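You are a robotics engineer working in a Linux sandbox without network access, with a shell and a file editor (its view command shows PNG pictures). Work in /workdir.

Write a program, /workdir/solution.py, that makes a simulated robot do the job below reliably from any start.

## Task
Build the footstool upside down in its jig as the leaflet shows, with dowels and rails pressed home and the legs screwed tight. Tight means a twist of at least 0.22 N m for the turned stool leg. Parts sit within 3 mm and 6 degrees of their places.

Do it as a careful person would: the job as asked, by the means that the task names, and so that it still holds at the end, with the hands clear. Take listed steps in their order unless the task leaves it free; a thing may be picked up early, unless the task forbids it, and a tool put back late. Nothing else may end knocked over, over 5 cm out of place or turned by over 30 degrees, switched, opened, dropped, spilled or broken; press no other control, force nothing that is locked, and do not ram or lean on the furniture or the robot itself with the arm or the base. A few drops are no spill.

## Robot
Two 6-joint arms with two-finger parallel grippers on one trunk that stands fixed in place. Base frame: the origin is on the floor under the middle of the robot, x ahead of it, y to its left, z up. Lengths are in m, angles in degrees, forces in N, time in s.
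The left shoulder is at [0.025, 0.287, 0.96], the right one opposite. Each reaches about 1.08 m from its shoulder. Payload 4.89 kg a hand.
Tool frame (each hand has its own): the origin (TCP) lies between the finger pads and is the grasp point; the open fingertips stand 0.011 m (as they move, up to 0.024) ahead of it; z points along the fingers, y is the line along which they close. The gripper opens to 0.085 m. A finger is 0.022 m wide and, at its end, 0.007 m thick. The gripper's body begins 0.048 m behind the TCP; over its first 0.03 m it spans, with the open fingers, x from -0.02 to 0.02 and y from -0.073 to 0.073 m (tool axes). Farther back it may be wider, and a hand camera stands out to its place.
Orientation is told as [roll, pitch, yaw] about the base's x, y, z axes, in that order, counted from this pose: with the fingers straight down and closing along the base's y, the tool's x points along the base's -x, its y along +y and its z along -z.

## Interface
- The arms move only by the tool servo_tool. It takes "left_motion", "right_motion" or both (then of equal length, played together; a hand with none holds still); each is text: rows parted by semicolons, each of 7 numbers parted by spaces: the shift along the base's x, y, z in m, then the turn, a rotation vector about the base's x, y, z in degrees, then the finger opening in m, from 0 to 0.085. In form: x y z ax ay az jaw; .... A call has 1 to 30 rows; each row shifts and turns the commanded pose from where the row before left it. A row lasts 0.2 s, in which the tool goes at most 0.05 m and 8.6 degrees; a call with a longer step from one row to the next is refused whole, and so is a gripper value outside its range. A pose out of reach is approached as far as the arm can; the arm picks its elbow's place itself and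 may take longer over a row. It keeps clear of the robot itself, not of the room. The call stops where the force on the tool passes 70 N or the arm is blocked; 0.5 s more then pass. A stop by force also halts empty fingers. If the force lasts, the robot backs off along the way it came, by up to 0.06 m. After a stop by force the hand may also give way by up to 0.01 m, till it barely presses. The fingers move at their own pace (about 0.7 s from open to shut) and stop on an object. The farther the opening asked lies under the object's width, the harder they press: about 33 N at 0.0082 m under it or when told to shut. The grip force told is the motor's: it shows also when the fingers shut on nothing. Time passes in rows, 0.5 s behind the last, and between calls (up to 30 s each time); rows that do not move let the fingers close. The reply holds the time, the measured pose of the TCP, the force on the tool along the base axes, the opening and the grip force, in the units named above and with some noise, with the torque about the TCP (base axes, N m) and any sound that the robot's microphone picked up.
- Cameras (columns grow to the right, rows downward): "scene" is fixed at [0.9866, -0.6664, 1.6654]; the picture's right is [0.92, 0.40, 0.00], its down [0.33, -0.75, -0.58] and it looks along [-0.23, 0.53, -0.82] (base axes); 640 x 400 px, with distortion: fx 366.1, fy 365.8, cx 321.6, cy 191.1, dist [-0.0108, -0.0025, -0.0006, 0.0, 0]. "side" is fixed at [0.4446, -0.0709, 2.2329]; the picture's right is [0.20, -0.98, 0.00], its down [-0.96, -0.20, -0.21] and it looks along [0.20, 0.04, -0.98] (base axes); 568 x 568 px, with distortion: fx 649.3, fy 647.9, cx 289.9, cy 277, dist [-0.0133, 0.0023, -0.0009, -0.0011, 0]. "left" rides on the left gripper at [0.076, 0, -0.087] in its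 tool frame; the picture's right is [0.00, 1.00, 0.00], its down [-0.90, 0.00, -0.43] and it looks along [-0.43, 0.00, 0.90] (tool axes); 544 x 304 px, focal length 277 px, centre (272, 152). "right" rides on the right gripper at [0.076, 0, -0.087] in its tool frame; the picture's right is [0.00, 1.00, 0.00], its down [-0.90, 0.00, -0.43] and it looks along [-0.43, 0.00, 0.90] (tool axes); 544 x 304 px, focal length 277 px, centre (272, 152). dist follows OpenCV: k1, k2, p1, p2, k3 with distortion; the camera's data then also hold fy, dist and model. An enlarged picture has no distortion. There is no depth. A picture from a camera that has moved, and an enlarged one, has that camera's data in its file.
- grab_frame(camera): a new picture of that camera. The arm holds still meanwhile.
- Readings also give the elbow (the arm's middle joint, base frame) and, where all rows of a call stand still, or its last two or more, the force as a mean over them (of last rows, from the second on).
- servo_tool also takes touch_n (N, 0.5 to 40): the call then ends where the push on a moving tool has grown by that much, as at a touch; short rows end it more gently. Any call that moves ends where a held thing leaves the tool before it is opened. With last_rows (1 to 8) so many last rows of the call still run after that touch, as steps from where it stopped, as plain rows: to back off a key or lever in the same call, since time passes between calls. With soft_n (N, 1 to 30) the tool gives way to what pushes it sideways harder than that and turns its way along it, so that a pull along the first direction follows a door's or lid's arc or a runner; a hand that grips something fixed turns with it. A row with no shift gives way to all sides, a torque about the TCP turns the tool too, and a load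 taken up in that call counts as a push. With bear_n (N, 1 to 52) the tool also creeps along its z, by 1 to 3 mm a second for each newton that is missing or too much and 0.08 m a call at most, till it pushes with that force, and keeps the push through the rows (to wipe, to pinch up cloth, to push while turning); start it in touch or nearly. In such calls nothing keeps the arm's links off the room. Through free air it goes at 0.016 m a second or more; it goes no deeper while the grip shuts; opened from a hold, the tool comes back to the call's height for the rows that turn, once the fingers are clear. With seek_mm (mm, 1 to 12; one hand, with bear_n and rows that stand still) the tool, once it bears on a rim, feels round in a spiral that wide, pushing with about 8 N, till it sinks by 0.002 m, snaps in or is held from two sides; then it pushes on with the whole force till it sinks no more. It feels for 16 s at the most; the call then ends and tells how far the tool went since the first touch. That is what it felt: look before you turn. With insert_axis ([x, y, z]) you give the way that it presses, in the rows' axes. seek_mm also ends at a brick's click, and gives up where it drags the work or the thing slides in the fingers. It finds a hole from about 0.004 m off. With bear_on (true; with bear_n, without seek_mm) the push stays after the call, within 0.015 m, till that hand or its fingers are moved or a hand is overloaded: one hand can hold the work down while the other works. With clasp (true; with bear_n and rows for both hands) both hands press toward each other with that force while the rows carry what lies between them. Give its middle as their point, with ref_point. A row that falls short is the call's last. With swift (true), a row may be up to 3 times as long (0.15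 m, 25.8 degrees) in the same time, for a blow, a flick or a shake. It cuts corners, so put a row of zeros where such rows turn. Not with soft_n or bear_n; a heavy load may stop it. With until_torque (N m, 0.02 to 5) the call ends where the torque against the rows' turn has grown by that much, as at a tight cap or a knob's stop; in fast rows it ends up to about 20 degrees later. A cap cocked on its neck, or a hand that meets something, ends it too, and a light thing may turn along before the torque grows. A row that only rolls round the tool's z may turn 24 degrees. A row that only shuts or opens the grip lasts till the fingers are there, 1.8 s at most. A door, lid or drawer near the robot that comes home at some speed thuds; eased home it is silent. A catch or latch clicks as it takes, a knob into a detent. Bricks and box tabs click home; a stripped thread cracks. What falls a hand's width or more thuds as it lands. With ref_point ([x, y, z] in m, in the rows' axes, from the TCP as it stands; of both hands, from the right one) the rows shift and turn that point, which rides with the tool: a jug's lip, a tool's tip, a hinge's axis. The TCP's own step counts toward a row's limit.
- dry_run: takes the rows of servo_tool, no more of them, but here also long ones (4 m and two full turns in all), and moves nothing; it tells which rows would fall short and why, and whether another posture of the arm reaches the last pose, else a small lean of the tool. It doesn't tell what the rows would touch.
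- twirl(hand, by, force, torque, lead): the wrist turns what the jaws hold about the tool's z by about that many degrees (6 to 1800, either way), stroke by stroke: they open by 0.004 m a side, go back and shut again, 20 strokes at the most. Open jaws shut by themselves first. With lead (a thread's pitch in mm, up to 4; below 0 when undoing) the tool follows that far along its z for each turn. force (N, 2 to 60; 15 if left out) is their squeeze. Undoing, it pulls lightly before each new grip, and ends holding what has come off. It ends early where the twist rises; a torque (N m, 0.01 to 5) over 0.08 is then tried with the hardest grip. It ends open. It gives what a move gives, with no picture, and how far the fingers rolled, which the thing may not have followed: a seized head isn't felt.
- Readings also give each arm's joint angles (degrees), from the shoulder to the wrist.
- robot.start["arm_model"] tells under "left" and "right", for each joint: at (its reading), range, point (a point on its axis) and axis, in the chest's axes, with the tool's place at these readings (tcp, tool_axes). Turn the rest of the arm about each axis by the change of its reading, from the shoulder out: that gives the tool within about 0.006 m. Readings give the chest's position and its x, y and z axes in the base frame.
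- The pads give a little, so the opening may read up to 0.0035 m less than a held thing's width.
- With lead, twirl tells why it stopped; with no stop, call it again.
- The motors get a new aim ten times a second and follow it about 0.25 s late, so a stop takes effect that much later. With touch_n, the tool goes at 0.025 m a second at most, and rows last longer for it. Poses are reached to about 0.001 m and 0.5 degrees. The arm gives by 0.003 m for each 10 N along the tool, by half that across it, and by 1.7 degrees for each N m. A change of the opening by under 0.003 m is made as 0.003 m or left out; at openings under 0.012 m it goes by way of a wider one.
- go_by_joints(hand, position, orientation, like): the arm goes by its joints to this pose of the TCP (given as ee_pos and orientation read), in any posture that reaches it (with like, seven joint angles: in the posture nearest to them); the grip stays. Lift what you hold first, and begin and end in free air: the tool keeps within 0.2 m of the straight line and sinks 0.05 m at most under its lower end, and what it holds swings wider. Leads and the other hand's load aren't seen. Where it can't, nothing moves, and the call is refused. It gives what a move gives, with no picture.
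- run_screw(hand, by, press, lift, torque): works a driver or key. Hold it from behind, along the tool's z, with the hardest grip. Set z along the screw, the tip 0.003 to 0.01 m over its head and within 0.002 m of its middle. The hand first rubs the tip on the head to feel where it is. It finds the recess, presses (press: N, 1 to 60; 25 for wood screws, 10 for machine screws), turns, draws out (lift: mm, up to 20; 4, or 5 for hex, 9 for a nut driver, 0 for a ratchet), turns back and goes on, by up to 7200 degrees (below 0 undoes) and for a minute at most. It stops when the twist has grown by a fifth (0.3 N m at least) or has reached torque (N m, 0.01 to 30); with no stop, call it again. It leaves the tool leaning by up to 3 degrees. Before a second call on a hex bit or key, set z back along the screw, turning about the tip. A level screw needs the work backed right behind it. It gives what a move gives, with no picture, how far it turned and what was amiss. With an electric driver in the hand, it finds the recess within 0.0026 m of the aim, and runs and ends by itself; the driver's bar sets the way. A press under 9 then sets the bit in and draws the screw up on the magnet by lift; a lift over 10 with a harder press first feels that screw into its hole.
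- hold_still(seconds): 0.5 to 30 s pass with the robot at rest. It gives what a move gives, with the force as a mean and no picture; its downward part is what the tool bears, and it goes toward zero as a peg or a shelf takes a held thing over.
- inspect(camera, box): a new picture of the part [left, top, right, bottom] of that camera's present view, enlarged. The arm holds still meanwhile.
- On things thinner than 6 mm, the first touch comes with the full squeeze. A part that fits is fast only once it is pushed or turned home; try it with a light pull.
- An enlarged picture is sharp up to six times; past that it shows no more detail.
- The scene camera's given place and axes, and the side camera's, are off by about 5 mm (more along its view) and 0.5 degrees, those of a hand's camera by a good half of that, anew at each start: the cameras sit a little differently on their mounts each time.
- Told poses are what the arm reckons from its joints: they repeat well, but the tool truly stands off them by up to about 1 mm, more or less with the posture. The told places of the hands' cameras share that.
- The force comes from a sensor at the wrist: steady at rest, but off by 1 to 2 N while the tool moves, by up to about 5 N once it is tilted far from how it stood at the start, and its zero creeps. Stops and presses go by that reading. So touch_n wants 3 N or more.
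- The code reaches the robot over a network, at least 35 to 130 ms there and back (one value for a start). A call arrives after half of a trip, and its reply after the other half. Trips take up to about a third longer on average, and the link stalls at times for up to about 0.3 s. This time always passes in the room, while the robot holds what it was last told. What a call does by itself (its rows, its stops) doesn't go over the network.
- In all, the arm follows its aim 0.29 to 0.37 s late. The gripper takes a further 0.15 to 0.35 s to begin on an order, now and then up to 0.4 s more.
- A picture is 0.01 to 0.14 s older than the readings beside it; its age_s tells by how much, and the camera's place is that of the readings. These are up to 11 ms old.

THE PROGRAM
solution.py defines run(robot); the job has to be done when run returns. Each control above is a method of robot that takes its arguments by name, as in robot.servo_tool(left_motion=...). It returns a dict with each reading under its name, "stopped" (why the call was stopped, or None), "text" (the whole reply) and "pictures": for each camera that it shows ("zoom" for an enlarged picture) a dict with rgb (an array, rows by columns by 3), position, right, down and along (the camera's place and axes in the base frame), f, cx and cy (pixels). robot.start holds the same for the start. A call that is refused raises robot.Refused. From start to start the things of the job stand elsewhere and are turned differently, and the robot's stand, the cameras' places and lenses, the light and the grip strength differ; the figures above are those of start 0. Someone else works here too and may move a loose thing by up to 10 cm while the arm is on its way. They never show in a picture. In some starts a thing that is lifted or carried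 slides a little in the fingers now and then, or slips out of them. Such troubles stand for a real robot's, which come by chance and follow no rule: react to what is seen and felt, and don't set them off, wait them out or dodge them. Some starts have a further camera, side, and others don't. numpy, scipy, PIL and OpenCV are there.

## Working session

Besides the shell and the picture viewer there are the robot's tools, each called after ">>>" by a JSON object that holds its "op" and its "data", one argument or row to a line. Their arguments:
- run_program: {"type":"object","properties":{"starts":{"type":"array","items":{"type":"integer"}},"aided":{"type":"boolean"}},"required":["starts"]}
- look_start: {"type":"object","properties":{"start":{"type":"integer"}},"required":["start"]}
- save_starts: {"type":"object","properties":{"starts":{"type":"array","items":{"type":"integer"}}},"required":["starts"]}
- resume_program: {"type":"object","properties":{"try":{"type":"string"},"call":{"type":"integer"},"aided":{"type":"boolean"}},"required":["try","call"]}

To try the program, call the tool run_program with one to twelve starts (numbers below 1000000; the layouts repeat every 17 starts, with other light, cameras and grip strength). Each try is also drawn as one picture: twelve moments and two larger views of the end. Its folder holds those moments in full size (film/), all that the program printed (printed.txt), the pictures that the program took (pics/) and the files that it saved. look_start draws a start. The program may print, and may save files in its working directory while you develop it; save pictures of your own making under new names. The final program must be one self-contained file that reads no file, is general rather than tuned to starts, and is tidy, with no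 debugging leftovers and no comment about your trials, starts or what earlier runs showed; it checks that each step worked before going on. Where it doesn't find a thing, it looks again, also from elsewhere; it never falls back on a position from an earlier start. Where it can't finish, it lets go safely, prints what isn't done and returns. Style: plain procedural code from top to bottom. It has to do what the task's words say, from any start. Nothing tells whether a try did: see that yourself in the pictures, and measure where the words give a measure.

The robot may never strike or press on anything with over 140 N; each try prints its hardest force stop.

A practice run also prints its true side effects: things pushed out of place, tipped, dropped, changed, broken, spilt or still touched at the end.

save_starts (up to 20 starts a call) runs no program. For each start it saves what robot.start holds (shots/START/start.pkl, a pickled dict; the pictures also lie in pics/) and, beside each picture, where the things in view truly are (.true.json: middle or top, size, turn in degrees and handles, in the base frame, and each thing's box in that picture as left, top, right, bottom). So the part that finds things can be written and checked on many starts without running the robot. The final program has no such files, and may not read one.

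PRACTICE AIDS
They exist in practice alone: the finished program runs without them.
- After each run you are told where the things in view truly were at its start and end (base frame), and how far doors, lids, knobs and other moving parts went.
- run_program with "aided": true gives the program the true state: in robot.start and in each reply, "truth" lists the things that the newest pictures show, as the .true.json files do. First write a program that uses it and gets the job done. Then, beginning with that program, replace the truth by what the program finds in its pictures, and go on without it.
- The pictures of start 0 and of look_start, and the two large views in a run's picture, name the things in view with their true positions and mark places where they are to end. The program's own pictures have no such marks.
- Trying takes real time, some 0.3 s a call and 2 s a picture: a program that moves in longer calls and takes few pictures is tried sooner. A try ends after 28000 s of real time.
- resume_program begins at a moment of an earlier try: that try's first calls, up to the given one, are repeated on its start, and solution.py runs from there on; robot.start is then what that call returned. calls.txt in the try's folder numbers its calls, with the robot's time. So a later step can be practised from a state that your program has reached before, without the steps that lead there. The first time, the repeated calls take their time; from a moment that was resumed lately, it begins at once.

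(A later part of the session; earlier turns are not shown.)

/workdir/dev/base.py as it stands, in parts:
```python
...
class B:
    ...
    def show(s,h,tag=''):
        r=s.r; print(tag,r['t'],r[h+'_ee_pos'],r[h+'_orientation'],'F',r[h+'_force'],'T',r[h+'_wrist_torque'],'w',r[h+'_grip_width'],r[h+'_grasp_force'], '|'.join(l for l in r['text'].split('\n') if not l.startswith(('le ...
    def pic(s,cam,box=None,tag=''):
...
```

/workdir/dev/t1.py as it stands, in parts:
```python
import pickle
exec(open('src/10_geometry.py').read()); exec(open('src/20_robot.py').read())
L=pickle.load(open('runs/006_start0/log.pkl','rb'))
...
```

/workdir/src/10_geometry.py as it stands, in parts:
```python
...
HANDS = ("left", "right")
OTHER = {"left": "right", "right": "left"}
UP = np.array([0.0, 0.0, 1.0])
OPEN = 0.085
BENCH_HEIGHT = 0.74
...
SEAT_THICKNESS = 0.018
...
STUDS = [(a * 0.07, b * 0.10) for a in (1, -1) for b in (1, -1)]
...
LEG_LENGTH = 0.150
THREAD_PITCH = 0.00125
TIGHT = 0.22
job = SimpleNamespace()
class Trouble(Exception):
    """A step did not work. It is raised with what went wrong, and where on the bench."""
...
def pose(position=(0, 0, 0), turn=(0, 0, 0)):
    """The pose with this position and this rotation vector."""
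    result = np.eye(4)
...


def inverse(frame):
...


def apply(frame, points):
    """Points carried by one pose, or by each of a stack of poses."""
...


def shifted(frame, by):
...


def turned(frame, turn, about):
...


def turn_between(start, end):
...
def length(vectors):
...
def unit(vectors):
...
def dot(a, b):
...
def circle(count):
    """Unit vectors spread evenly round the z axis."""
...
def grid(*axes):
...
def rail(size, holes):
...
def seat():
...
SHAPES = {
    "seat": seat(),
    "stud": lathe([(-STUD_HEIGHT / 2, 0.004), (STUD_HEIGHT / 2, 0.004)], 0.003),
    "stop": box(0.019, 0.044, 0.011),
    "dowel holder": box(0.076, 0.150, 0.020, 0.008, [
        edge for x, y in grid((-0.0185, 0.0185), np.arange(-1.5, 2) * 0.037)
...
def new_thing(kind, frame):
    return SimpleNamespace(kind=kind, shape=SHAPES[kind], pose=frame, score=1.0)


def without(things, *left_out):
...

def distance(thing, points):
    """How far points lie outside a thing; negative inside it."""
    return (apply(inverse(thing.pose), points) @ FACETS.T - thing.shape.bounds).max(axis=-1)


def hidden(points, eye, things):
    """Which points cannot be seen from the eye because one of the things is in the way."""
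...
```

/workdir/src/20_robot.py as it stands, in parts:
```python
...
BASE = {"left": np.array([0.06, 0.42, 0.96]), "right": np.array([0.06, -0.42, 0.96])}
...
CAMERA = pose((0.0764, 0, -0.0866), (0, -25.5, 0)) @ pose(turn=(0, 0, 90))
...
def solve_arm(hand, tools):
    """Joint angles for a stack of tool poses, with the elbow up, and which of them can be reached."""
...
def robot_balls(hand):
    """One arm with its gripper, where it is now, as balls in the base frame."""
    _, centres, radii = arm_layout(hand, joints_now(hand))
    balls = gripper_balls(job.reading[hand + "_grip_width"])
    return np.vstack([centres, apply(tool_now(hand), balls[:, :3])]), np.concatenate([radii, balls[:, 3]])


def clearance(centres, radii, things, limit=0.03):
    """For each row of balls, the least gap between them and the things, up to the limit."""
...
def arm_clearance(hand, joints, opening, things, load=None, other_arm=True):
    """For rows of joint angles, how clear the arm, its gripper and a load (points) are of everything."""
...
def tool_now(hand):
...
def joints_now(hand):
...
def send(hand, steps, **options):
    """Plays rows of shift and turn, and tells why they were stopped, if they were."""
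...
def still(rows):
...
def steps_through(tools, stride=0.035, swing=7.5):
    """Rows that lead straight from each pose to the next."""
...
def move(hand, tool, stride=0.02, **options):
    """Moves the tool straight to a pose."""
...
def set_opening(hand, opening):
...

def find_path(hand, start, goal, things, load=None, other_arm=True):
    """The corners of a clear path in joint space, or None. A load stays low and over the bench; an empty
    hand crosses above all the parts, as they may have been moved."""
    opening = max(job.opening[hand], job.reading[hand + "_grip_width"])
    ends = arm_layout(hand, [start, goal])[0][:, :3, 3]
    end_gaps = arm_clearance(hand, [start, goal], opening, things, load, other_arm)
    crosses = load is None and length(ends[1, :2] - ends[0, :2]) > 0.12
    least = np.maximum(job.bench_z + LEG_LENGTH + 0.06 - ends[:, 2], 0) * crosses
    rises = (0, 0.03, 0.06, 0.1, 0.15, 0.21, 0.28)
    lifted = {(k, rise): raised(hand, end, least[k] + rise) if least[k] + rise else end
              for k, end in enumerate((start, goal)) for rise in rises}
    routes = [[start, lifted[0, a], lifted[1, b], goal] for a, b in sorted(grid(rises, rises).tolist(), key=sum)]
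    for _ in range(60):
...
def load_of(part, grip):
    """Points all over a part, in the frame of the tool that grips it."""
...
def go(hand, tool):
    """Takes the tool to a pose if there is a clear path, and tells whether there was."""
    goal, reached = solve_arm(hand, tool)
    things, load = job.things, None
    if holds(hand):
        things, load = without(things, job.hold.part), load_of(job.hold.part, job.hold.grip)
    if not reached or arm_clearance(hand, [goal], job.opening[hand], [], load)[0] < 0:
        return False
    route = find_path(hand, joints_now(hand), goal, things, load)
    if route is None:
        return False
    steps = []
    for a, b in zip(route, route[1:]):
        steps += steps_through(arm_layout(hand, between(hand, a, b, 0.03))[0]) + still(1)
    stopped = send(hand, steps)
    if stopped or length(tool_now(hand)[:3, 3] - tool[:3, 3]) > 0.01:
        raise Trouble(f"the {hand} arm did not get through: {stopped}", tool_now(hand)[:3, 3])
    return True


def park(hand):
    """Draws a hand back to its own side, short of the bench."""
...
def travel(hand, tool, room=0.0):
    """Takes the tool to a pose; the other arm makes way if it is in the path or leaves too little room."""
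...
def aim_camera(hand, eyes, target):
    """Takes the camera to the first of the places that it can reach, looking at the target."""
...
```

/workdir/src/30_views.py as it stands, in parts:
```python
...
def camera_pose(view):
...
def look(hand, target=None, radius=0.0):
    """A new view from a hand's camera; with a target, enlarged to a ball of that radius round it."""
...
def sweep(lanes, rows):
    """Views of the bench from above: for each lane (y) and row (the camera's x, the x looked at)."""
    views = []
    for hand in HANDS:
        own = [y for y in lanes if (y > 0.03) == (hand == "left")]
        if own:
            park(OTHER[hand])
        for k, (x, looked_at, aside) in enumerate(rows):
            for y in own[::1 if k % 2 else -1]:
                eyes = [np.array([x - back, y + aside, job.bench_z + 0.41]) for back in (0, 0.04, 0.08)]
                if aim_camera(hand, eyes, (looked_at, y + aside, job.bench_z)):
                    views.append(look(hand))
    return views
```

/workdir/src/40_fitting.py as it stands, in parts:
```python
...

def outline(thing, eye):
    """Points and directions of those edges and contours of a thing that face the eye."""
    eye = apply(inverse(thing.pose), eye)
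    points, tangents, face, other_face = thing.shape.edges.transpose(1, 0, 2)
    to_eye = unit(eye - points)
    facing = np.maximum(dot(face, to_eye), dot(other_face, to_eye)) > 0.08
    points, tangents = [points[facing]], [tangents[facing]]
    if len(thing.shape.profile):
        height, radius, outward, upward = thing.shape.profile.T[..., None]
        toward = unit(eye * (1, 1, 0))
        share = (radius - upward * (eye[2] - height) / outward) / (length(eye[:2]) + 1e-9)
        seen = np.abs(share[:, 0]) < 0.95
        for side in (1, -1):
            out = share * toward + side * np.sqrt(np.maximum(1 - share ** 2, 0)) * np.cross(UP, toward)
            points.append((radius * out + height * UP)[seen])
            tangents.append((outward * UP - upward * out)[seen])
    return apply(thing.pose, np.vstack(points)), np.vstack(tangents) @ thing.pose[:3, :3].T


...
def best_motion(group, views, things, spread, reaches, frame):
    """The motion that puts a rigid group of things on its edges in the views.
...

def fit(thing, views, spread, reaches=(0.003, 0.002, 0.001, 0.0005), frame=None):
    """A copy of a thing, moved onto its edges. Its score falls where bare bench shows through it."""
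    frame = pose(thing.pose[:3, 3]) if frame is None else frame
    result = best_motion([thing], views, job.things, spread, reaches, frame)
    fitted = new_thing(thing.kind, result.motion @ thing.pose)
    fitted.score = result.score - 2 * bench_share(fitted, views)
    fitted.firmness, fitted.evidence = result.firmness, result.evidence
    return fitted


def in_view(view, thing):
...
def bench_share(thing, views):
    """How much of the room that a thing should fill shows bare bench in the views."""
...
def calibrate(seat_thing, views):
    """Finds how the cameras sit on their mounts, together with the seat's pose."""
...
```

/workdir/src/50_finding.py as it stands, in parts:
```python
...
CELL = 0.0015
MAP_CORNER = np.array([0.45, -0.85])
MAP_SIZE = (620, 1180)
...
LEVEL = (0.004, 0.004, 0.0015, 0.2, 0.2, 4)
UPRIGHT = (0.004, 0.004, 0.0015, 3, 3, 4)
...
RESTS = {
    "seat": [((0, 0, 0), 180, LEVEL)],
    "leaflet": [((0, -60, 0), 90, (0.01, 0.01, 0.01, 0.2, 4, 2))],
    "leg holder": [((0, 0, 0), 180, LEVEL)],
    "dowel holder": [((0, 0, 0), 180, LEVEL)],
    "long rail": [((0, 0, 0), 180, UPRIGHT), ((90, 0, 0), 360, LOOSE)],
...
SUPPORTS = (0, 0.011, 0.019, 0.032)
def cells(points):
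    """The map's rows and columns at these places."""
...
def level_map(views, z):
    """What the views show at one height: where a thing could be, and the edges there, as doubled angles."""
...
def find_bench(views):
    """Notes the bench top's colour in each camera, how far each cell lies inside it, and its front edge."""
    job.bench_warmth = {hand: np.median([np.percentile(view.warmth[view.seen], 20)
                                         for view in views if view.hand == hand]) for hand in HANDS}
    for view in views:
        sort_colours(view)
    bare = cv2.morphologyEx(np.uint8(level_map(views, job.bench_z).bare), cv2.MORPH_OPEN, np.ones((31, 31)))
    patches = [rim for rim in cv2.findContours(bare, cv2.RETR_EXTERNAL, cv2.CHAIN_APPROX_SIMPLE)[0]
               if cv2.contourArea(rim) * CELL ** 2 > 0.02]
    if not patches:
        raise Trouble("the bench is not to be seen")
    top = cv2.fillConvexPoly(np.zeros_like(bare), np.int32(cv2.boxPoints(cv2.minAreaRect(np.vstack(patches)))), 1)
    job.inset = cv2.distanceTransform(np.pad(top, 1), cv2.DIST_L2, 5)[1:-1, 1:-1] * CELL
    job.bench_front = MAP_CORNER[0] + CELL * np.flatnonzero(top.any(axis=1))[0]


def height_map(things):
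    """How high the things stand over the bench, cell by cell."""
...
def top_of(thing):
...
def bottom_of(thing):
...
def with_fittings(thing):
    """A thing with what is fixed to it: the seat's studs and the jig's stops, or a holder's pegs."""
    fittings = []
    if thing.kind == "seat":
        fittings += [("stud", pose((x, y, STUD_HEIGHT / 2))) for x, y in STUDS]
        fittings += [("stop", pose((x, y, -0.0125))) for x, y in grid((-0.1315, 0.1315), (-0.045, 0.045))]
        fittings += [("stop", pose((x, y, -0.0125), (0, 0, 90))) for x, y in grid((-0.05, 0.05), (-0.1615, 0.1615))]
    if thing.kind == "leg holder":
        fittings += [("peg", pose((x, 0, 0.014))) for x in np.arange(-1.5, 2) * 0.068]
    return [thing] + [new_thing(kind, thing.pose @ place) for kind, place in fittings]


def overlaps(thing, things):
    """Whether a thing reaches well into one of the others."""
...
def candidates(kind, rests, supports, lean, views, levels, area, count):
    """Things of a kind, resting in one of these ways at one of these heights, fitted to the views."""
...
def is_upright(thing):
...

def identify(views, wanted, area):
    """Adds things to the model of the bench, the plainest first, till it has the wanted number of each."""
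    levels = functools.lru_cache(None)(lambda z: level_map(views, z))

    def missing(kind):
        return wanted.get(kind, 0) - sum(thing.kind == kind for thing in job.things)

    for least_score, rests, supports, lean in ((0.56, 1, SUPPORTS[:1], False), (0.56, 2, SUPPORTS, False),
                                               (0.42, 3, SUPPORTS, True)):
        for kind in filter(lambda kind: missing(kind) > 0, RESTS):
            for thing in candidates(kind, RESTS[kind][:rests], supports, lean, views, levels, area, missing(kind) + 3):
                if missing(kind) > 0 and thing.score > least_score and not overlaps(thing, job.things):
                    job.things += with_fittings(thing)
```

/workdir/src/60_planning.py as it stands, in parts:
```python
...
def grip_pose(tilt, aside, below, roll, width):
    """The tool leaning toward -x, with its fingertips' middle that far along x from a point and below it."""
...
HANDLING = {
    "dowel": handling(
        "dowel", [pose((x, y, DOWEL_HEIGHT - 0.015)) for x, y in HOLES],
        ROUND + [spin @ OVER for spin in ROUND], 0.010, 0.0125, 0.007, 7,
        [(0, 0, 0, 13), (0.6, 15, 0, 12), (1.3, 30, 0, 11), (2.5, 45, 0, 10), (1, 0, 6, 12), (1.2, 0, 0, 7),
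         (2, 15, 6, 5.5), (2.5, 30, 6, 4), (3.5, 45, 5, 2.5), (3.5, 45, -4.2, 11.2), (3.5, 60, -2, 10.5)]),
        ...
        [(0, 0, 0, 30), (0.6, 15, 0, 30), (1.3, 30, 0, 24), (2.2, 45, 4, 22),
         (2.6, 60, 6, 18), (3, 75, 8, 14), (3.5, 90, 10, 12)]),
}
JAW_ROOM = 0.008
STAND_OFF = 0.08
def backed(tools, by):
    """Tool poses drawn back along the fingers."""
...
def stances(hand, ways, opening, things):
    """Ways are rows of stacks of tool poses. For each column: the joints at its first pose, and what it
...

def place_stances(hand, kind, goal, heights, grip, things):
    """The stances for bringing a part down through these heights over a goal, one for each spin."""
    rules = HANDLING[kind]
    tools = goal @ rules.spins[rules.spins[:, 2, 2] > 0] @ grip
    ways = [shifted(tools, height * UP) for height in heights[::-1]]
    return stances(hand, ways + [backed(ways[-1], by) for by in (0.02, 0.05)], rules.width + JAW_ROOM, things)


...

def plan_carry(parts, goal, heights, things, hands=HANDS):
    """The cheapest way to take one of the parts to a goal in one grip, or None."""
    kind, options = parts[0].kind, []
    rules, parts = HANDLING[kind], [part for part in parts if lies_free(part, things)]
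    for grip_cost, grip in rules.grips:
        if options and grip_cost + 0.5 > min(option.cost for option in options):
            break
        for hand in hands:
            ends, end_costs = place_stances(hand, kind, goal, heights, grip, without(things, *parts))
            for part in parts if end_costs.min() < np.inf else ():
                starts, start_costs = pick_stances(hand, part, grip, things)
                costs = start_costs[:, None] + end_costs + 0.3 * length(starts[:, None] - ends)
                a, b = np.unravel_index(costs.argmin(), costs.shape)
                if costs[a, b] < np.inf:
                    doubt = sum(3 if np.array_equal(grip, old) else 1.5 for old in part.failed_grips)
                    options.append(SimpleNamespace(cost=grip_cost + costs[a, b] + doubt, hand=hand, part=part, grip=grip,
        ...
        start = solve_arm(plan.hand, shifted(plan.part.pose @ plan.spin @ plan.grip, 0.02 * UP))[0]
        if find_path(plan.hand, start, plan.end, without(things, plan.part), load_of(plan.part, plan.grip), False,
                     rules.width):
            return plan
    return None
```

```bash
cd /workdir; python - <<'E'
s=open('src/20_robot.py').read()
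s=s.replace('''def find_path(hand, start, goal, things, load=None, other_arm=True):''','''def find_path(hand, start, goal, opening, things, load=None, other_arm=True):''')
s=s.replace('''    opening = max(job.opening[hand], job.reading[hand + "_grip_width"])
    ends = arm''','''    ends = arm''')
s=s.replace('''    things, load = job.things, None
    if holds''','''    opening, things, load = max(job.opening[hand], job.reading[hand + "_grip_width"]), job.things, None
    if holds''')
s=s.replace("arm_clearance(hand, [goal], job.opening[hand], [], load)[0] < 0","arm_clearance(hand, [goal], opening, [], load)[0] < 0")
s=s.replace("find_path(hand, joints_now(hand), goal, things, load)","find_path(hand, joints_now(hand), goal, opening, things, load)")
open('src/20_robot.py','w').write(s)

s=open('src/60_planning.py').read()
s=s.replace("heights, grip, without(things, *parts))","heights, grip, things)")
s=s.replace('''        if find_path(plan.hand, start, plan.end, without(things, plan.part), load_of(plan.part, plan.grip), False,
                     rules.width):
            return plan
    return None
''','''        if find_path(plan.hand, start, plan.end, rules.width, without(things, plan.part),
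                     load_of(plan.part, plan.grip), other_arm=False):
            return plan
    return None


def plan_fitting(parts, place, things):
    """The cheapest way to take one of the parts straight to its place, or None."""
    rules, goal = HANDLING[place.kind], job.seat.pose @ place.local
    if clearance(apply(goal, SHAPES[place.kind].core)[None], 0.0, loose())[0] < 0.004:
        return None
    heights = (rules.engaged - 0.002, rules.meets, rules.meets + 0.012, rules.meets + 0.025)
    return plan_carry(parts, goal, heights, things)


def standing(kind, point):
    """The poses in which a part can be stood on a point."""
    yaws = (0,) if len(SHAPES[kind].profile) else range(0, 360, 30)
    return [pose(point - SHAPES[kind].corners[:, 2].min() * UP, (0, 0, yaw)) for yaw in yaws]


def plan_standing(parts, frame):
    """The cheapest way to stand one of the parts down in a pose, or None."""
    if clearance(apply(frame, parts[0].shape.core)[None], 0.0, without(job.things, job.seat))[0] < 0.012:
        return None
    return plan_carry(parts, frame, (0, 0.012, 0.025), job.things)


def free_points(kind, liking, count):
    """The points of the bench that are liked best among those with room for a part."""
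    room = cv2.distanceTransform(np.uint8(height_map(job.things) == 0), cv2.DIST_L2, 5) * CELL
    points = grid(np.arange(0.5, 1.1, 0.03), np.arange(-0.7, 0.7, 0.03), [job.bench_z])
    room = np.minimum(room, job.inset - 0.02)[tuple(cells(points).T)] - length(SHAPES[kind].corners[:, :2]).max()
    likings, best = np.where(room > 0.015, liking(points) + 2 * np.minimum(room, 0.06), -np.inf), []
    while len(best) < count and likings.max() > -np.inf:
        best.append(points[likings.argmax()])
        likings[length(points - best[-1]) < 0.05] = -np.inf
    return best


def plan_regrip(parts, place):
    """A way to stand one of the parts down where either hand can take it on to its place, or None."""
    on_seat = apply(job.seat.pose, [(0, 0, 0), (-0.03, 0, 0), (0, -0.05, 0), (0, 0.05, 0)])
    on_bench = free_points(place.kind, lambda points: -length(points - on_seat[1] + (0.2, 0, 0)), 6)
    for point in (*on_seat, *on_bench):
        options = []
        for frame in standing(place.kind, point):
            onward = plan_fitting([new_thing(place.kind, frame)], place, job.things)
            plan = onward and plan_standing(parts, frame)
            if plan:
                options.append((plan.cost + onward.cost, plan))
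        if options:
            return min(options, key=lambda pair: pair[0])[1]
    return None


def plan_aside(part, keep_clear):
    """A way to stand a part down well away from some things, or None."""
    def liking(points):
        away = np.min([distance(thing, points) for thing in keep_clear], axis=0)
        far = np.min([length(points - BASE[hand]) for hand in HANDS], axis=0)
        return 3 * np.minimum(away, 0.15) - 0.5 * length(points - part.pose[:3, 3]) - 2 * np.maximum(far - 0.85, 0)

    for point in free_points(part.kind, liking, 5):
        plans = list(filter(None, (plan_standing([part], frame) for frame in standing(part.kind, point)[::3])))
        if plans:
            return min(plans, key=lambda plan: plan.cost)
    return None


def plan_push(points, part):
    """The hand and the tool's pose for pushing down on one of the points with shut fingertips."""
    options = []
    for hand in HANDS:
        for tilt in (0, 15, 30, 45):
            edge = 0.011 * np.sign(tilt) * np.array([np.cos(np.radians(tilt)), -np.sin(np.radians(tilt))])
            tools = np.array([pose(point) @ spin @ grip_pose(tilt, *edge, roll, 0.0)
                              for point in points for spin in ROUND for roll in (0, 180)])
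            joints, costs = stances(hand, [shifted(tools, rise * UP) for rise in (0.025, 0.012, 0)], 0.0,
                                    without(job.things, part))
            costs += tilt / 15 + 0.5 * length(joints - joints_now(hand))
            options.append((costs.min(), hand, tools[costs.argmin()]))
    cost, hand, tool = min(options, key=lambda option: option[0])
    if cost == np.inf:
        raise Trouble(f"the {part.kind} cannot be reached for pressing", points[0])
    return hand, tool


def plan_strokes(leg, goal):
    """The hand, and the tool's poses along the longest clockwise stroke round a leg, for screwing it on."""
    options = []
    for hand in HANDS:
        for tilt, below in ((0, 0.03), (10, 0.03), (20, 0.03), (30, 0.024), (40, 0.02)):
            for roll in (0, 180):
                grip = shifted(grip_pose(tilt, 0, below, roll, HANDLING["leg"].width), (LEG_LENGTH / 2 + 0.003) * UP)
                tools = np.array([goal @ pose(turn=(0, 0, yaw)) @ grip for yaw in range(0, -360, -8)])
                joints, costs = stances(hand, [tools, backed(tools, 0.05)], 0.05, without(job.things, leg))
                for first in range(len(tools)):
                    run = (first + np.arange(29)) % len(tools)
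                    smooth = np.append(True, np.abs(np.diff(joints[run], axis=0)).max(axis=1) < 0.5)
                    run = run[np.logical_and.accumulate(smooth & (costs[run] < 3))]
                    if len(run) > 4:
                        options.append((40 / len(run) + tilt / 30 + costs[run].max()
                                        + 0.1 * length(joints[first] - joints_now(hand)), hand, tools[run]))
    if not options:
        raise Trouble("a leg cannot be reached for turning", goal[:3, 3])
    return min(options, key=lambda option: option[0])[1:]


''')
s=s.replace('''         (2.6, 60, 6, 18), (3, 75, 8, 14), (3.5, 90, 10, 12)]),''','''         (2.6, 60, 6, 60), (2.6, 75, 8, 70), (3, 90, 10, 70), (4, 60, 6, 18), (4.5, 90, 10, 12)]),''')
s=s.replace("def plan_carry(parts, goal, heights, things, hands=HANDS):","def plan_carry(parts, goal, heights, things):").replace("        for hand in hands:","        for hand in HANDS:")
open('src/60_planning.py','w').write(s)

s=open('src/10_geometry.py').read()
s=s.replace("pose=frame, score=1.0)","pose=frame, score=1.0, fittings=[], failed_grips=[])")
s=s.replace('''def distance(thing, points):''','''def stool():
    """The seat with its studs and the parts that are on it so far."""
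    return [job.seat, *job.seat.fittings[:len(STUDS)], *(place.part for place in job.places if place.part)]


def loose(*kinds):
    return [thing for thing in without(job.things, *stool()) if thing.kind in (kinds or PARTS)]


def distance(thing, points):''')
open('src/10_geometry.py','w').write(s)

s=open('src/50_finding.py').read()
s=s.replace('''    return [thing] + [new_thing(kind, thing.pose @ place) for kind, place in fittings]
''','''    thing.fittings = [new_thing(kind, thing.pose @ place) for kind, place in fittings]
    return [thing] + thing.fittings
''')
a=s.index('def identify(')
s=s[:a]+'''def missing(kind):
    return PARTS.get(kind, 1) - sum(thing.kind == kind for thing in job.things)


def identify(views, area, thorough):
    """Adds the things that the model of the bench lacks, the plainest first."""
    levels = functools.lru_cache(None)(lambda z: level_map(views, z))
    for least_score, rests, supports, lean in ((0.56, 1, SUPPORTS[:1], False), (0.56, 2, SUPPORTS, False),
                                               (0.42 if thorough else 0.54, 3, SUPPORTS, True)):
        for kind in filter(missing, RESTS):
            for thing in candidates(kind, RESTS[kind][:rests], supports, lean, views, levels, area, missing(kind) + 3):
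                if missing(kind) and thing.score > least_score and not overlaps(thing, job.things):
                    job.things += with_fittings(thing)


'''
open('src/50_finding.py','w').write(s)

s=open('src/30_views.py').read()
s=s.rstrip('\n')+'''


def look_round(point, height, hands=HANDS):
    """Views of a point from several sides."""
    views = []
    for hand in hands:
        park(OTHER[hand])
        toward = unit((BASE[hand] - point) * (1, 1, 0))
        for yaw in (-55, 55) if len(hands) > 1 else (-110, -40, 40, 110):
            eyes = [point + apply(pose(turn=(0, 0, share * yaw)), 0.6 * rise * toward) + rise * UP
                    for rise in (height, height + 0.06, height + 0.12) for share in (1, 0.7)]
            if aim_camera(hand, eyes, point):
                views.append(look(hand))
    return views


'''
open('src/30_views.py','w').write(s)
E
cat > src/55_stock.py <<'E'
# ---------------------------------------------------------------- keeping the model of the bench true

LANES = (-0.48, -0.27, -0.06, 0.2, 0.48)
ROWS = ((0.52, 0.74, -0.04), (0.76, 0.74, 0.06), (0.74, 0.96, -0.06), (0.97, 0.96, 0.04))
OTHER_LANES = (-0.64, -0.38, -0.16, 0.08, 0.34, 0.64)
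OTHER_ROWS = ((0.45, 0.66, 0.04), (0.88, 0.74, -0.04), (0.84, 1.08, 0.04))


def relocate(group, motion):
    for thing in group:
        thing.pose = motion @ thing.pose


def steady(part):
    """Takes the noise out of the pose of a part that stands or lies level on the bench or the seat."""
    axis = part.pose[:3, 2]
    level_axis = np.sign(axis[2]) * UP if abs(axis[2]) > 0.7 else unit(axis * (1, 1, 0))
    level = turned(part.pose, np.degrees(np.cross(axis, level_axis)), part.pose[:3, 3])
    if length(apply(level, part.shape.corners) - apply(part.pose, part.shape.corners)).max() < 0.0022:
        part.pose = level
    for ground in (job.bench_z, job.bench_z + SEAT_THICKNESS):
        if abs(bottom_of(part) - ground) < 0.002:
            part.pose = shifted(part.pose, (ground - bottom_of(part)) * UP)


def follow_seat(views):
    """Moves the model of the stool to where the views show it, as the seat has some play in the jig."""
    spread = (0.002, 0.002, 1e-6, 1e-4, 1e-4, 0.4)
    relocate(stool(), best_motion(stool(), views, job.things, spread, REACHES, job.seat.pose).motion)


def height_in(place, views, part=None):
    """How high over its place the views show a part that is engaged there; None if they show none."""
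    goal, found = job.seat.pose @ place.local, []
    probe = part or new_thing(place.kind, goal)
    believed = probe.pose
    for height in np.arange(0.001, HANDLING[place.kind].engaged + 0.004, 0.004):
        probe.pose = shifted(goal, height * UP)
        found.append(fit(probe, views, (0.0005, 0.0005, 0.003, 1, 1, 0.5), REACHES[1:]))
    probe.pose = believed
    best = max(found, key=lambda thing: thing.score + 0.3 * thing.firmness)
    offsets = apply(best.pose, best.shape.corners) - apply(goal, best.shape.corners)
    lowest = best.shape.corners[:, 2] < best.shape.corners[:, 2].min() + 0.002
    if best.score < 0.42 or length(offsets[lowest, :2].mean(axis=0)) > 0.002 or not is_upright(best):
        return None
    return offsets[:, 2].mean() + np.ptp(offsets[:, 2]) / 4


def take_stock(views, area, thorough):
    """Brings the model up to date with new views: what is still there, what has gone and what is new."""
    follow_seat(views)
    for thing in loose(*RESTS):
        found = fit(thing, views, UPRIGHT if thing.kind in PARTS else LEVEL)
        if found.score < (0.42 if found.evidence > 100 else -0.2):
            job.things = without(job.things, thing, *thing.fittings)
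        elif found.evidence > 100:
            relocate([thing] + thing.fittings, found.pose @ inverse(thing.pose))
    for place in open_places():
        goal = job.seat.pose @ place.local
        if sum(in_view(view, new_thing(place.kind, goal)) for view in views) >= 3:
            job.things, place.part = without(job.things, place.part), None
            height = height_in(place, views) if missing(place.kind) else None
            if height is not None:
                place.part = new_thing(place.kind, shifted(goal, height * UP))
                job.things.append(place.part)
    identify(views, area, thorough)
    for part in loose():
        steady(part)
    job.just_looked = True


def open_places():
    """The places that are still to be done in the leaflet's present step."""
    to_do = [place for place in job.places if not place.done]
    return [place for place in to_do if place.kind == to_do[0].kind]


def look_again(spot):
    """Looks round a spot, and then farther afield for as long as a part is missing."""
    spot = np.append(np.clip(spot[:2], (job.bench_front + 0.05, -0.6), (1.05, 0.6)), job.bench_z)
    lanes = sorted(LANES, key=lambda y: abs(y - spot[1]))
    near = length(grid(*map(np.arange, MAP_SIZE)) * CELL + MAP_CORNER - spot[:2]).reshape(MAP_SIZE) < 0.2
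    views = look_round(spot, 0.32, [min(HANDS, key=lambda hand: length(BASE[hand] - spot))])
    take_stock(views, near, False)
    for some, rows, thorough in ((lanes[:2], ROWS, False), (lanes[2:], ROWS, True), (OTHER_LANES, OTHER_ROWS, True)):
        if any(map(missing, PARTS)):
            views += sweep(sorted(some), rows)
            take_stock(views, job.inset > 0, thorough)


def survey():
    """Finds the bench and the seat, calibrates the cameras on the seat, and finds all the other things."""
    views = []
    for lanes, rows in ((LANES, ROWS), (OTHER_LANES, OTHER_ROWS)):
        views += sweep(lanes, rows)
        find_bench(views)
        levels = functools.lru_cache(None)(lambda z: level_map(views, z))
        for seat_thing in candidates("seat", RESTS["seat"], (0,), False, views, levels, job.inset > 0, 1)[:1]:
            calibrate(seat_thing, views)
            job.seat = seat_thing if fit(seat_thing, views, LEVEL).score > 0.4 else None
        if job.seat:
            break
    else:
        raise Trouble("the seat is not to be seen", None)
    job.things, job.bench_z = with_fittings(job.seat), job.seat.pose[2, 3] - SEAT_THICKNESS
    identify(views, job.inset > 0, True)
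    views += look_round(job.seat.pose[:3, 3], 0.24)
    before = job.seat.pose
    calibrate(job.seat, views)
    job.seat.pose = pose(job.seat.pose[:3, 3], turn_between(np.eye(4), job.seat.pose) * UP)
    relocate(job.seat.fittings, job.seat.pose @ inverse(before))
    job.bench_z = job.seat.pose[2, 3] - SEAT_THICKNESS
    take_stock(views, job.inset > 0, True)
    if any(map(missing, PARTS)):
        take_stock(views + sweep(OTHER_LANES, OTHER_ROWS), job.inset > 0, True)


def has_changed(view, spot):
    """Whether a view shows, near a spot, bare bench in place of a part or wood in place of the bench."""
    if any(bench_share(part, [view]) > 0.35 for part in loose() if distance(part, spot) < 0.15):
        return True
    camera, wood = camera_pose(view), view.masks[::3, ::3, 2] > 0
    pixels = 3 * np.argwhere(wood)[:, ::-1]
    rays = np.column_stack([(pixels - view.centre) / view.focal, np.ones(len(pixels))]) @ camera[:3, :3].T
    points = camera[:3, 3] + rays * (camera[2, 3] - job.bench_z) / np.maximum(-rays[:, 2:], 0.01)
    stray = np.zeros(wood.shape, dtype=np.uint8)
    stray[wood] = ((length(points - spot) < 0.15) & (job.inset[tuple(cells(points).T)] > 0.02)
                   & ~hidden(points, camera[:3, 3], job.things))
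    return cv2.erode(stray, np.ones((4, 4))).sum() > 3


E
cat > src/70_handling.py <<'E'
# ---------------------------------------------------------------- picking up and putting down

def approach(hand, tool):
    """Goes along the fingers to a pose, and stops if something is in the way."""
    for target in (backed(tool, 0.02), tool):
        if move(hand, target, 0.005, touch_n=5) and length(tool_now(hand)[:3, 3] - tool[:3, 3]) > 0.003:
            raise Trouble("the fingers met something on the way", tool[:3, 3])


def grip_firmly(hand, kind):
    """Shuts the fingers and checks that what they hold is as wide as that kind of part."""
    set_opening(hand, 0.0)
    width = job.reading[hand + "_grip_width"]
    if abs(width - HANDLING[kind].width) > 0.003 + 0.1 * HANDLING[kind].width:
        set_opening(hand, min(max(width, HANDLING[kind].width) + JAW_ROOM, OPEN))
        raise Trouble(f"the fingers did not close on the {kind}", tool_now(hand)[:3, 3])
    return width


def pick(plan):
    """Takes a last look at a part from close by, grips it and lifts it a little."""
    hand, part = plan.hand, plan.part
    part.failed_grips.append(plan.grip)
    part.pose, spot = part.pose @ plan.spin, part.pose[:3, 3]
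    job.opening[hand] = HANDLING[part.kind].width + JAW_ROOM
    travel(hand, backed(part.pose @ plan.grip, STAND_OFF), 0.03)
    view, just_looked, job.just_looked = look(hand), job.just_looked, False
    found = fit(part, [view], (0.003, 0.003, 0.0003, 0.5, 0.5, 3))
    if found.score < (0.25 if just_looked else 0.4):
        raise Trouble(f"the {part.kind} is not where it was", spot)
    part.pose = found.pose
    if not just_looked and has_changed(view, spot):
        raise Trouble("something has been moved", spot)
    approach(hand, part.pose @ plan.grip)
    width = grip_firmly(hand, part.kind)
    grip = inverse(part.pose) @ tool_now(hand)
    job.hold = SimpleNamespace(hand=hand, part=part, grip=grip, width=width, origin=part.pose)
    move(hand, shifted(tool_now(hand), 0.02 * UP), 0.007)


def release(hand):
    """Takes the load off the part, opens the fingers and draws them back."""
    job.hold, part = None, job.hold.part
    set_opening(hand, HANDLING[part.kind].width + JAW_ROOM)
    move(hand, backed(tool_now(hand), 0.05), 0.015)


def lower(hand, tool, touch):
    """Goes gently down to a pose, or till the push is that many newtons."""
    return move(hand, tool, max(0.001, length(tool[:3, 3] - tool_now(hand)[:3, 3]) / 28), touch_n=touch)


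def put_down(goal):
    """Stands the held part down in a pose."""
    hand, part = job.hold.hand, job.hold.part
    travel(hand, shifted(goal, 0.025 * UP) @ job.hold.grip)
    move(hand, shifted(goal, 0.015 * UP) @ job.hold.grip)
    lower(hand, shifted(goal, -0.002 * UP) @ job.hold.grip, 4)
    release(hand)
    part.pose = goal


# ---------------------------------------------------------------- setting a part in its place

def sights(part, goal):
    """What the watching camera enlarges: the foot of a part over its place, or both ends of a rail."""
    reach = 0.7 * part.shape.corners[:, 0].max() if "rail" in part.kind else 0
    low = bottom_of(part) if part.kind == "leg" else part.pose[2, 3]
    height = 0.7 * low + 0.3 * bottom_of(new_thing(part.kind, goal)) - goal[2, 3]
    return shifted(goal, height * UP)[:3, 3] + np.unique([-reach, reach])[:, None] * goal[:3, 0]


def post_watcher(hand, part, goal):
    """Takes a hand's camera to where it has a clear side view of a part, across the other hand's fingers."""
    target, tool = sights(part, goal).mean(axis=0), tool_now(OTHER[hand])
    points = apply(part.pose, part.shape.corners)
    points = points[points[:, 2] < points[:, 2].min() + 0.005][::3]
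    points = np.vstack([points, points + 0.006 * UP, points - 0.01 * UP, sights(part, goal)])
    centres, radii = robot_balls(OTHER[hand])
    now = tool_now(hand) @ CAMERA
    eyes = [now[:3, 3]] if unit(target - now[:3, 3]) @ now[:3, 2] > 0.97 and length(target - now[:3, 3]) < 0.5 else []
    stays = len(eyes)
    eyes += [target + far * unit(out + slope * UP) for far in (0.27, 0.35, 0.44) for slope in (0.4, 0.6, 0.9)
             for out in circle(24) if length(target + far * out - BASE[hand]) < 1.0]
    costs = []
    for eye in eyes:
        rays, line = unit(points - eye), unit(eye - target)
        along = rays @ (centres - eye).T
        covered = (dot(centres - eye, centres - eye) - along ** 2 < radii ** 2) & (along < length(points - eye)[:, None])
        covered = covered.any(axis=1) | hidden(points, eye, without(job.things, part))
        costs.append(3 * covered.mean() - 1.5 * min(abs(line @ tool[:3, 1]), 0.7) + line[2]
                     + 2 * length(eye - target) + 0.5 * length(eye - now[:3, 3]))
    if stays and costs[0] < min(costs) + 0.5:
        return True
    return aim_camera(hand, [eyes[k] for k in np.argsort(costs)[:80]], target)


def stool_views(hand, part, goal, watched):
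    """Views of a part from the working hand and the watching one, both lined up on the rest of the stool."""
    sets = [[look(hand)]]
    follow_seat(sets[0])
    if watched:
        radius = 0.035 if part.kind == "dowel" else 0.055
        sets.append([look(OTHER[hand], point, radius) for point in sights(part, goal)])
    for views in sets:
        spread = (0.0015, 0.0015, 0.0015, 0.2, 0.2, 0.2)
        motion = best_motion(without(stool(), part), views, job.things, spread, REACHES, camera_pose(views[0])).motion
        for view in views:
            view.correction = inverse(motion)
    return sum(sets, [])


def find_in_hand(views):
    """Finds how the held part sits between the fingers, which may have let it slide or swing."""
    hold, tool = job.hold, tool_now(job.hold.hand)
    pads, believed, found = tool @ pose((0, 0, 0.015)), views[0].correction @ hold.part.pose, []
    for slide, swing in sorted(grid((0, 0.005, -0.005, 0.01), (0, 7, -7, 14, -14)).tolist(),
                               key=lambda start: abs(start[0]) * 1000 + abs(start[1])):
        hold.part.pose = shifted(turned(believed, swing * pads[:3, 1], pads[:3, 3]), -slide * UP)
        found.append(fit(hold.part, views, (0.003, 0.0007, 0.003, 1, 5, 1), REACHES, pads))
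        if found[-1].score > 0.6 and found[-1].firmness > 0.35:
            break
    best = max(found, key=lambda thing: thing.score + 0.5 * thing.firmness)
    hold.part.pose = best.pose if best.score > 0.35 else believed
    hold.grip = inverse(hold.part.pose) @ tool
    if best.score <= 0.35:
        raise Trouble(f"the {hold.part.kind} has turned in the fingers", tool[:3, 3])


def set_in(place, goal):
    """Lines the held part up over its place, lowers it, and lets go once it is seen to be engaged."""
    hand, part, rules = job.hold.hand, job.hold.part, HANDLING[place.kind]
    others, local = without(job.things, part), inverse(job.seat.pose) @ goal

    def part_at(height):
        return shifted(job.seat.pose @ local, height * UP)

    def tool_at(height):
        return part_at(height) @ job.hold.grip

    def part_height():
        return part.pose[2, 3] - part_at(0)[2, 3]

    travel(hand, tool_at(rules.meets + 0.025), 0.03)
    move(hand, tool_at(rules.meets + 0.015))
    watched = post_watcher(OTHER[hand], part, goal)
    find_in_hand(stool_views(hand, part, part_at(0), watched))
    for attempt in range(4):
        for _ in range(3):
            joints, reached = solve_arm(hand, np.array([tool_at(rules.meets + 0.01), tool_at(rules.engaged)]))
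            if not reached.all() or arm_clearance(hand, joints, rules.width, others).min() < 0:
                raise Trouble(f"the {part.kind} sits badly in the fingers", goal[:3, 3])
            move(hand, tool_at(rules.meets + 0.01), 0.01)
            move(hand, tool_at(rules.meets + 0.005), 0.002)
            find_in_hand(stool_views(hand, part, part_at(0), watched))
            off = apply(part.pose, part.shape.corners) - apply(part_at(part_height()), part.shape.corners)
            if length(off).max() < 0.0006 + 0.005 * part.shape.radius:
                break
        heights = np.arange(0, rules.engaged, 0.001)
        gaps = arm_clearance(hand, solve_arm(hand, np.array([tool_at(h) for h in heights]))[0], rules.width, others)
        floor = heights[gaps < 0.0015].max(initial=-0.002)
        move(hand, tool_at(rules.meets + 0.002), 0.001)
        lower(hand, tool_at(floor), rules.touch)
        if part_height() > rules.engaged and attempt:
            send(hand, still(3), bear_n=rules.touch + 3, seek_mm=3, insert_axis=[0, 0, -1])
        if part_height() < rules.engaged + 0.001:
            height = height_in(place, stool_views(hand, part, part_at(0), watched), part)
            if height is not None and height < rules.engaged + 0.002:
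                release(hand)
                place.part, part.pose = part, shifted(job.seat.pose @ place.local, height * UP)
                return
        move(hand, shifted(tool_now(hand), (rules.meets + 0.01 - part_height()) * UP), 0.005)
        find_in_hand(stool_views(hand, part, part_at(0), watched))
    raise Trouble(f"the {part.kind} does not go into its place", goal[:3, 3])


# ---------------------------------------------------------------- pressing and screwing home

def press(place, force):
    """Pushes a part down with shut fingertips; a block is pushed beside its stud."""
    spots = [(0.02, -0.012), (-0.02, -0.012), (0, -0.016)] if place.kind == "block" else [(0, 0)]
    top = place.part.shape.corners[:, 2].max()
    hand, tool = plan_push(apply(job.seat.pose @ place.local, [(x, y, top) for x, y in spots]), place.part)
    over = top_of(place.part) - (job.seat.pose @ place.local)[2, 3] - top
    job.opening[hand] = 0.0
    travel(hand, shifted(tool, (over + 0.015) * UP), 0.03)
    move(hand, shifted(tool, (over + 0.004) * UP), 0.005)
    lower(hand, shifted(tool, -(0.004 + force / 2000) * UP), force)
    move(hand, shifted(tool, (over + 0.02) * UP), 0.007)
    return hand


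def twist_now(hand):
    send(hand, still(4))
    return job.reading[hand + "_wrist_torque"][2]


def screw_tight(place):
    """Turns a leg clockwise, stroke by stroke, till the fingers twist it well beyond what counts as tight."""
    leg, seat_before = place.part, job.seat.pose
    hand, stroke = plan_strokes(leg, job.seat.pose @ place.local)
    job.opening[hand] = 0.05
    travel(hand, backed(stroke[0], 0.05), 0.06)
    follow_seat([look(hand)])
    stroke = job.seat.pose @ inverse(seat_before) @ stroke
    angles = np.arange(len(stroke)) * length(turn_between(stroke[0], stroke[1]))
    sinking = shifted(stroke, -(angles / 360 * THREAD_PITCH + np.minimum(angles / 60, 1) * 0.001)[:, None] * UP)
    approach(hand, stroke[0])
    for _ in range(int(7 * 360 / angles[-1]) + 2):
        grip_firmly(hand, "leg")
        twist = 0.0
        if send(hand, steps_through([tool_now(hand), *sinking[1:]], swing=8.5), until_torque=TIGHT + 0.03):
            for _ in range(3):
                move(hand, turned(tool_now(hand), -2.5 * UP, leg.pose[:3, 3]))
            twist = twist_now(hand)
        set_opening(hand, HANDLING["leg"].width + JAW_ROOM)
        if twist and twist - twist_now(hand) > TIGHT + 0.06:
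            move(hand, backed(tool_now(hand), 0.05), 0.015)
            return hand
        reached = np.argmin([length(turn_between(tool, tool_now(hand))) for tool in stroke])
        send(hand, steps_through([tool_now(hand), *stroke[:reached + 1][::-1]], swing=8.5) + still(1))
    raise Trouble("the leg does not come tight", leg.pose[:3, 3])


def is_home(place, hand):
    """Looks whether a part is all the way down in its place."""
    goal, part = job.seat.pose @ place.local, place.part
    height = height_in(place, stool_views(hand, part, goal, post_watcher(OTHER[hand], part, goal)), part)
    if height is None:
        raise Trouble(f"the {place.kind} is not seen in its place", goal[:3, 3])
    part.pose = shifted(job.seat.pose @ place.local, (height if height > 0.0015 else 0) * UP)
    return height <= 0.0015


def finish(place, hand=None):
    """Brings a part that is engaged in its place all the way home; a block mostly slides there by itself."""
    if place.kind == "leg":
        place.done = is_home(place, screw_tight(place))
    else:
        place.done = place.kind == "block" and hand is not None and is_home(place, hand)
        for force in {"dowel": (26, 35), "block": (12, 25)}.get(place.kind, (40, 40)):
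            place.done = place.done or is_home(place, press(place, force))
    if not place.done:
        raise Trouble(f"the {place.kind} does not go home", place.part.pose[:3, 3])


E
cat > src/80_run.py <<'E'
# ---------------------------------------------------------------- the job

def carry_aside(plan):
    pick(plan)
    put_down(plan.goal)
    plan.part.failed_grips = []


def clear_the_way(parts):
    """Stands aside the part of a later step that most hinders these parts, or may hide a missing one."""
    if parts:
        def hindrance(thing):
            gap = min(distance(thing, part.pose[:3, 3]) for part in parts)
            return gap - 0.3 * (top_of(thing) - job.bench_z)
        blockers = sorted((thing for thing in without(loose(), *parts) if hindrance(thing) < 0.08), key=hindrance)
    else:
        blockers = sorted((thing for thing in loose() if not is_upright(thing) and thing.kind != "dowel"),
                          key=lambda thing: -bottom_of(thing))
    for blocker in blockers + parts:
        spot, plan = blocker.pose[:3, 3], plan_aside(blocker, without(parts, blocker) + [job.seat, blocker])
        if plan:
            carry_aside(plan)
            if not parts:
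                look_again(spot)
            return True
    return False


def next_step():
    """Does the next thing that can be done; False if there is none."""
    places = open_places()
    for place in places:
        if place.part:
            finish(place)
            return True
    parts = loose(places[0].kind)
    if any(map(missing, PARTS)) and clear_the_way([]):
        return True
    if not parts:
        return False
    base = min(BASE.values(), key=lambda base: sum(length(part.pose[:3, 3] - base) for part in parts))
    places.sort(key=lambda place: -length((job.seat.pose @ place.local)[:3, 3] - base))
    for place in places:
        plan = plan_fitting(parts, place, job.things)
        if plan:
            pick(plan)
            set_in(place, plan.goal)
            finish(place, plan.hand)
            return True
    for place in places:
        plan = plan_regrip(parts, place)
        if plan:
            carry_aside(plan)
            return True
    return clear_the_way(parts)


def clear_hands():
    """Puts a held part back, or else down where it is, and draws the hands out from among the parts."""
    if job.hold:
        hand = job.hold.hand
        try:
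            move(hand, shifted(tool_now(hand), 0.02 * UP), 0.007)
            put_down(job.hold.origin)
        except Trouble:
            if job.hold:
                lower(hand, shifted(tool_now(hand), (job.bench_z - bottom_of(job.hold.part)) * UP), 4)
                release(hand)
    for hand in HANDS:
        if arm_clearance(hand, [joints_now(hand)], job.opening[hand], job.things, other_arm=False)[0] < 0.012:
            move(hand, backed(tool_now(hand), 0.05), 0.005, touch_n=10)


def build():
    """Works through the leaflet's steps; after a step that went wrong it clears the hands and looks again."""
    spot, troubles = None, 0
    while open_places() and troubles < 30:
        try:
            if spot is not None:
                clear_hands()
                look_again(spot)
            spot = None
            if not next_step():
                troubles += 9
                raise Trouble(f"no {open_places()[0].kind} is to be had", job.seat.pose[:3, 3])
        except Trouble as trouble:
            print(f"Looking again: {trouble.args[0]}.")
            spot, troubles = trouble.args[1], troubles + 1


def run(robot):
    vars(job).update(
        robot=robot, reading=robot.start, plain=robot.start["pictures"], chance=np.random.default_rng(0),
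        opening=dict.fromkeys(HANDS, OPEN), mount=dict.fromkeys(HANDS, np.eye(4)), bench_warmth=dict.fromkeys(HANDS, 0),
        bench_z=BENCH_HEIGHT, bench_front=MAP_CORNER[0], things=[], seat=None, hold=None,
        places=[SimpleNamespace(kind=kind, local=local, part=None, done=False)
                for kind in PARTS for local in HANDLING[kind].places])
    for stage in (survey, build, clear_hands, lambda: park("left"), lambda: park("right")):
        try:
            if job.seat or stage is not build:
                stage()
        except (Trouble, robot.Refused) as trouble:
            print(f"Stopped: {trouble.args[0]}.")
    undone = [place.kind for place in job.places if not place.done]
    print("Not done: " + ", ".join(f"{undone.count(kind)} x {kind}" for kind in PARTS if kind in undone) + "."
          if undone else "The footstool is built.")
E
python - <<'E'
s=open('/workdir/src/40_fitting.py').read()
s=s.replace("def fit(thing, views, spread, reaches=(0.003, 0.002, 0.001, 0.0005), frame=None):","def fit(thing, views, spread, reaches=REACHES, frame=None):")
s=s.replace("def outline(thing, eye):","# How far from the outline edges are sought, round by round.\nREACHES = (0.003, 0.002, 0.001, 0.0005)\n\n\ndef outline(thing, eye):")
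open('/workdir/src/40_fitting.py','w').write(s)
s=open('/workdir/src/50_finding.py').read()
s=s.replace('raise Trouble("the bench is not to be seen")','raise Trouble("the bench is not to be seen", None)')
open('/workdir/src/50_finding.py','w').write(s)
E
cat src/*.py | wc
```

```text
   1692   10600   84952
```

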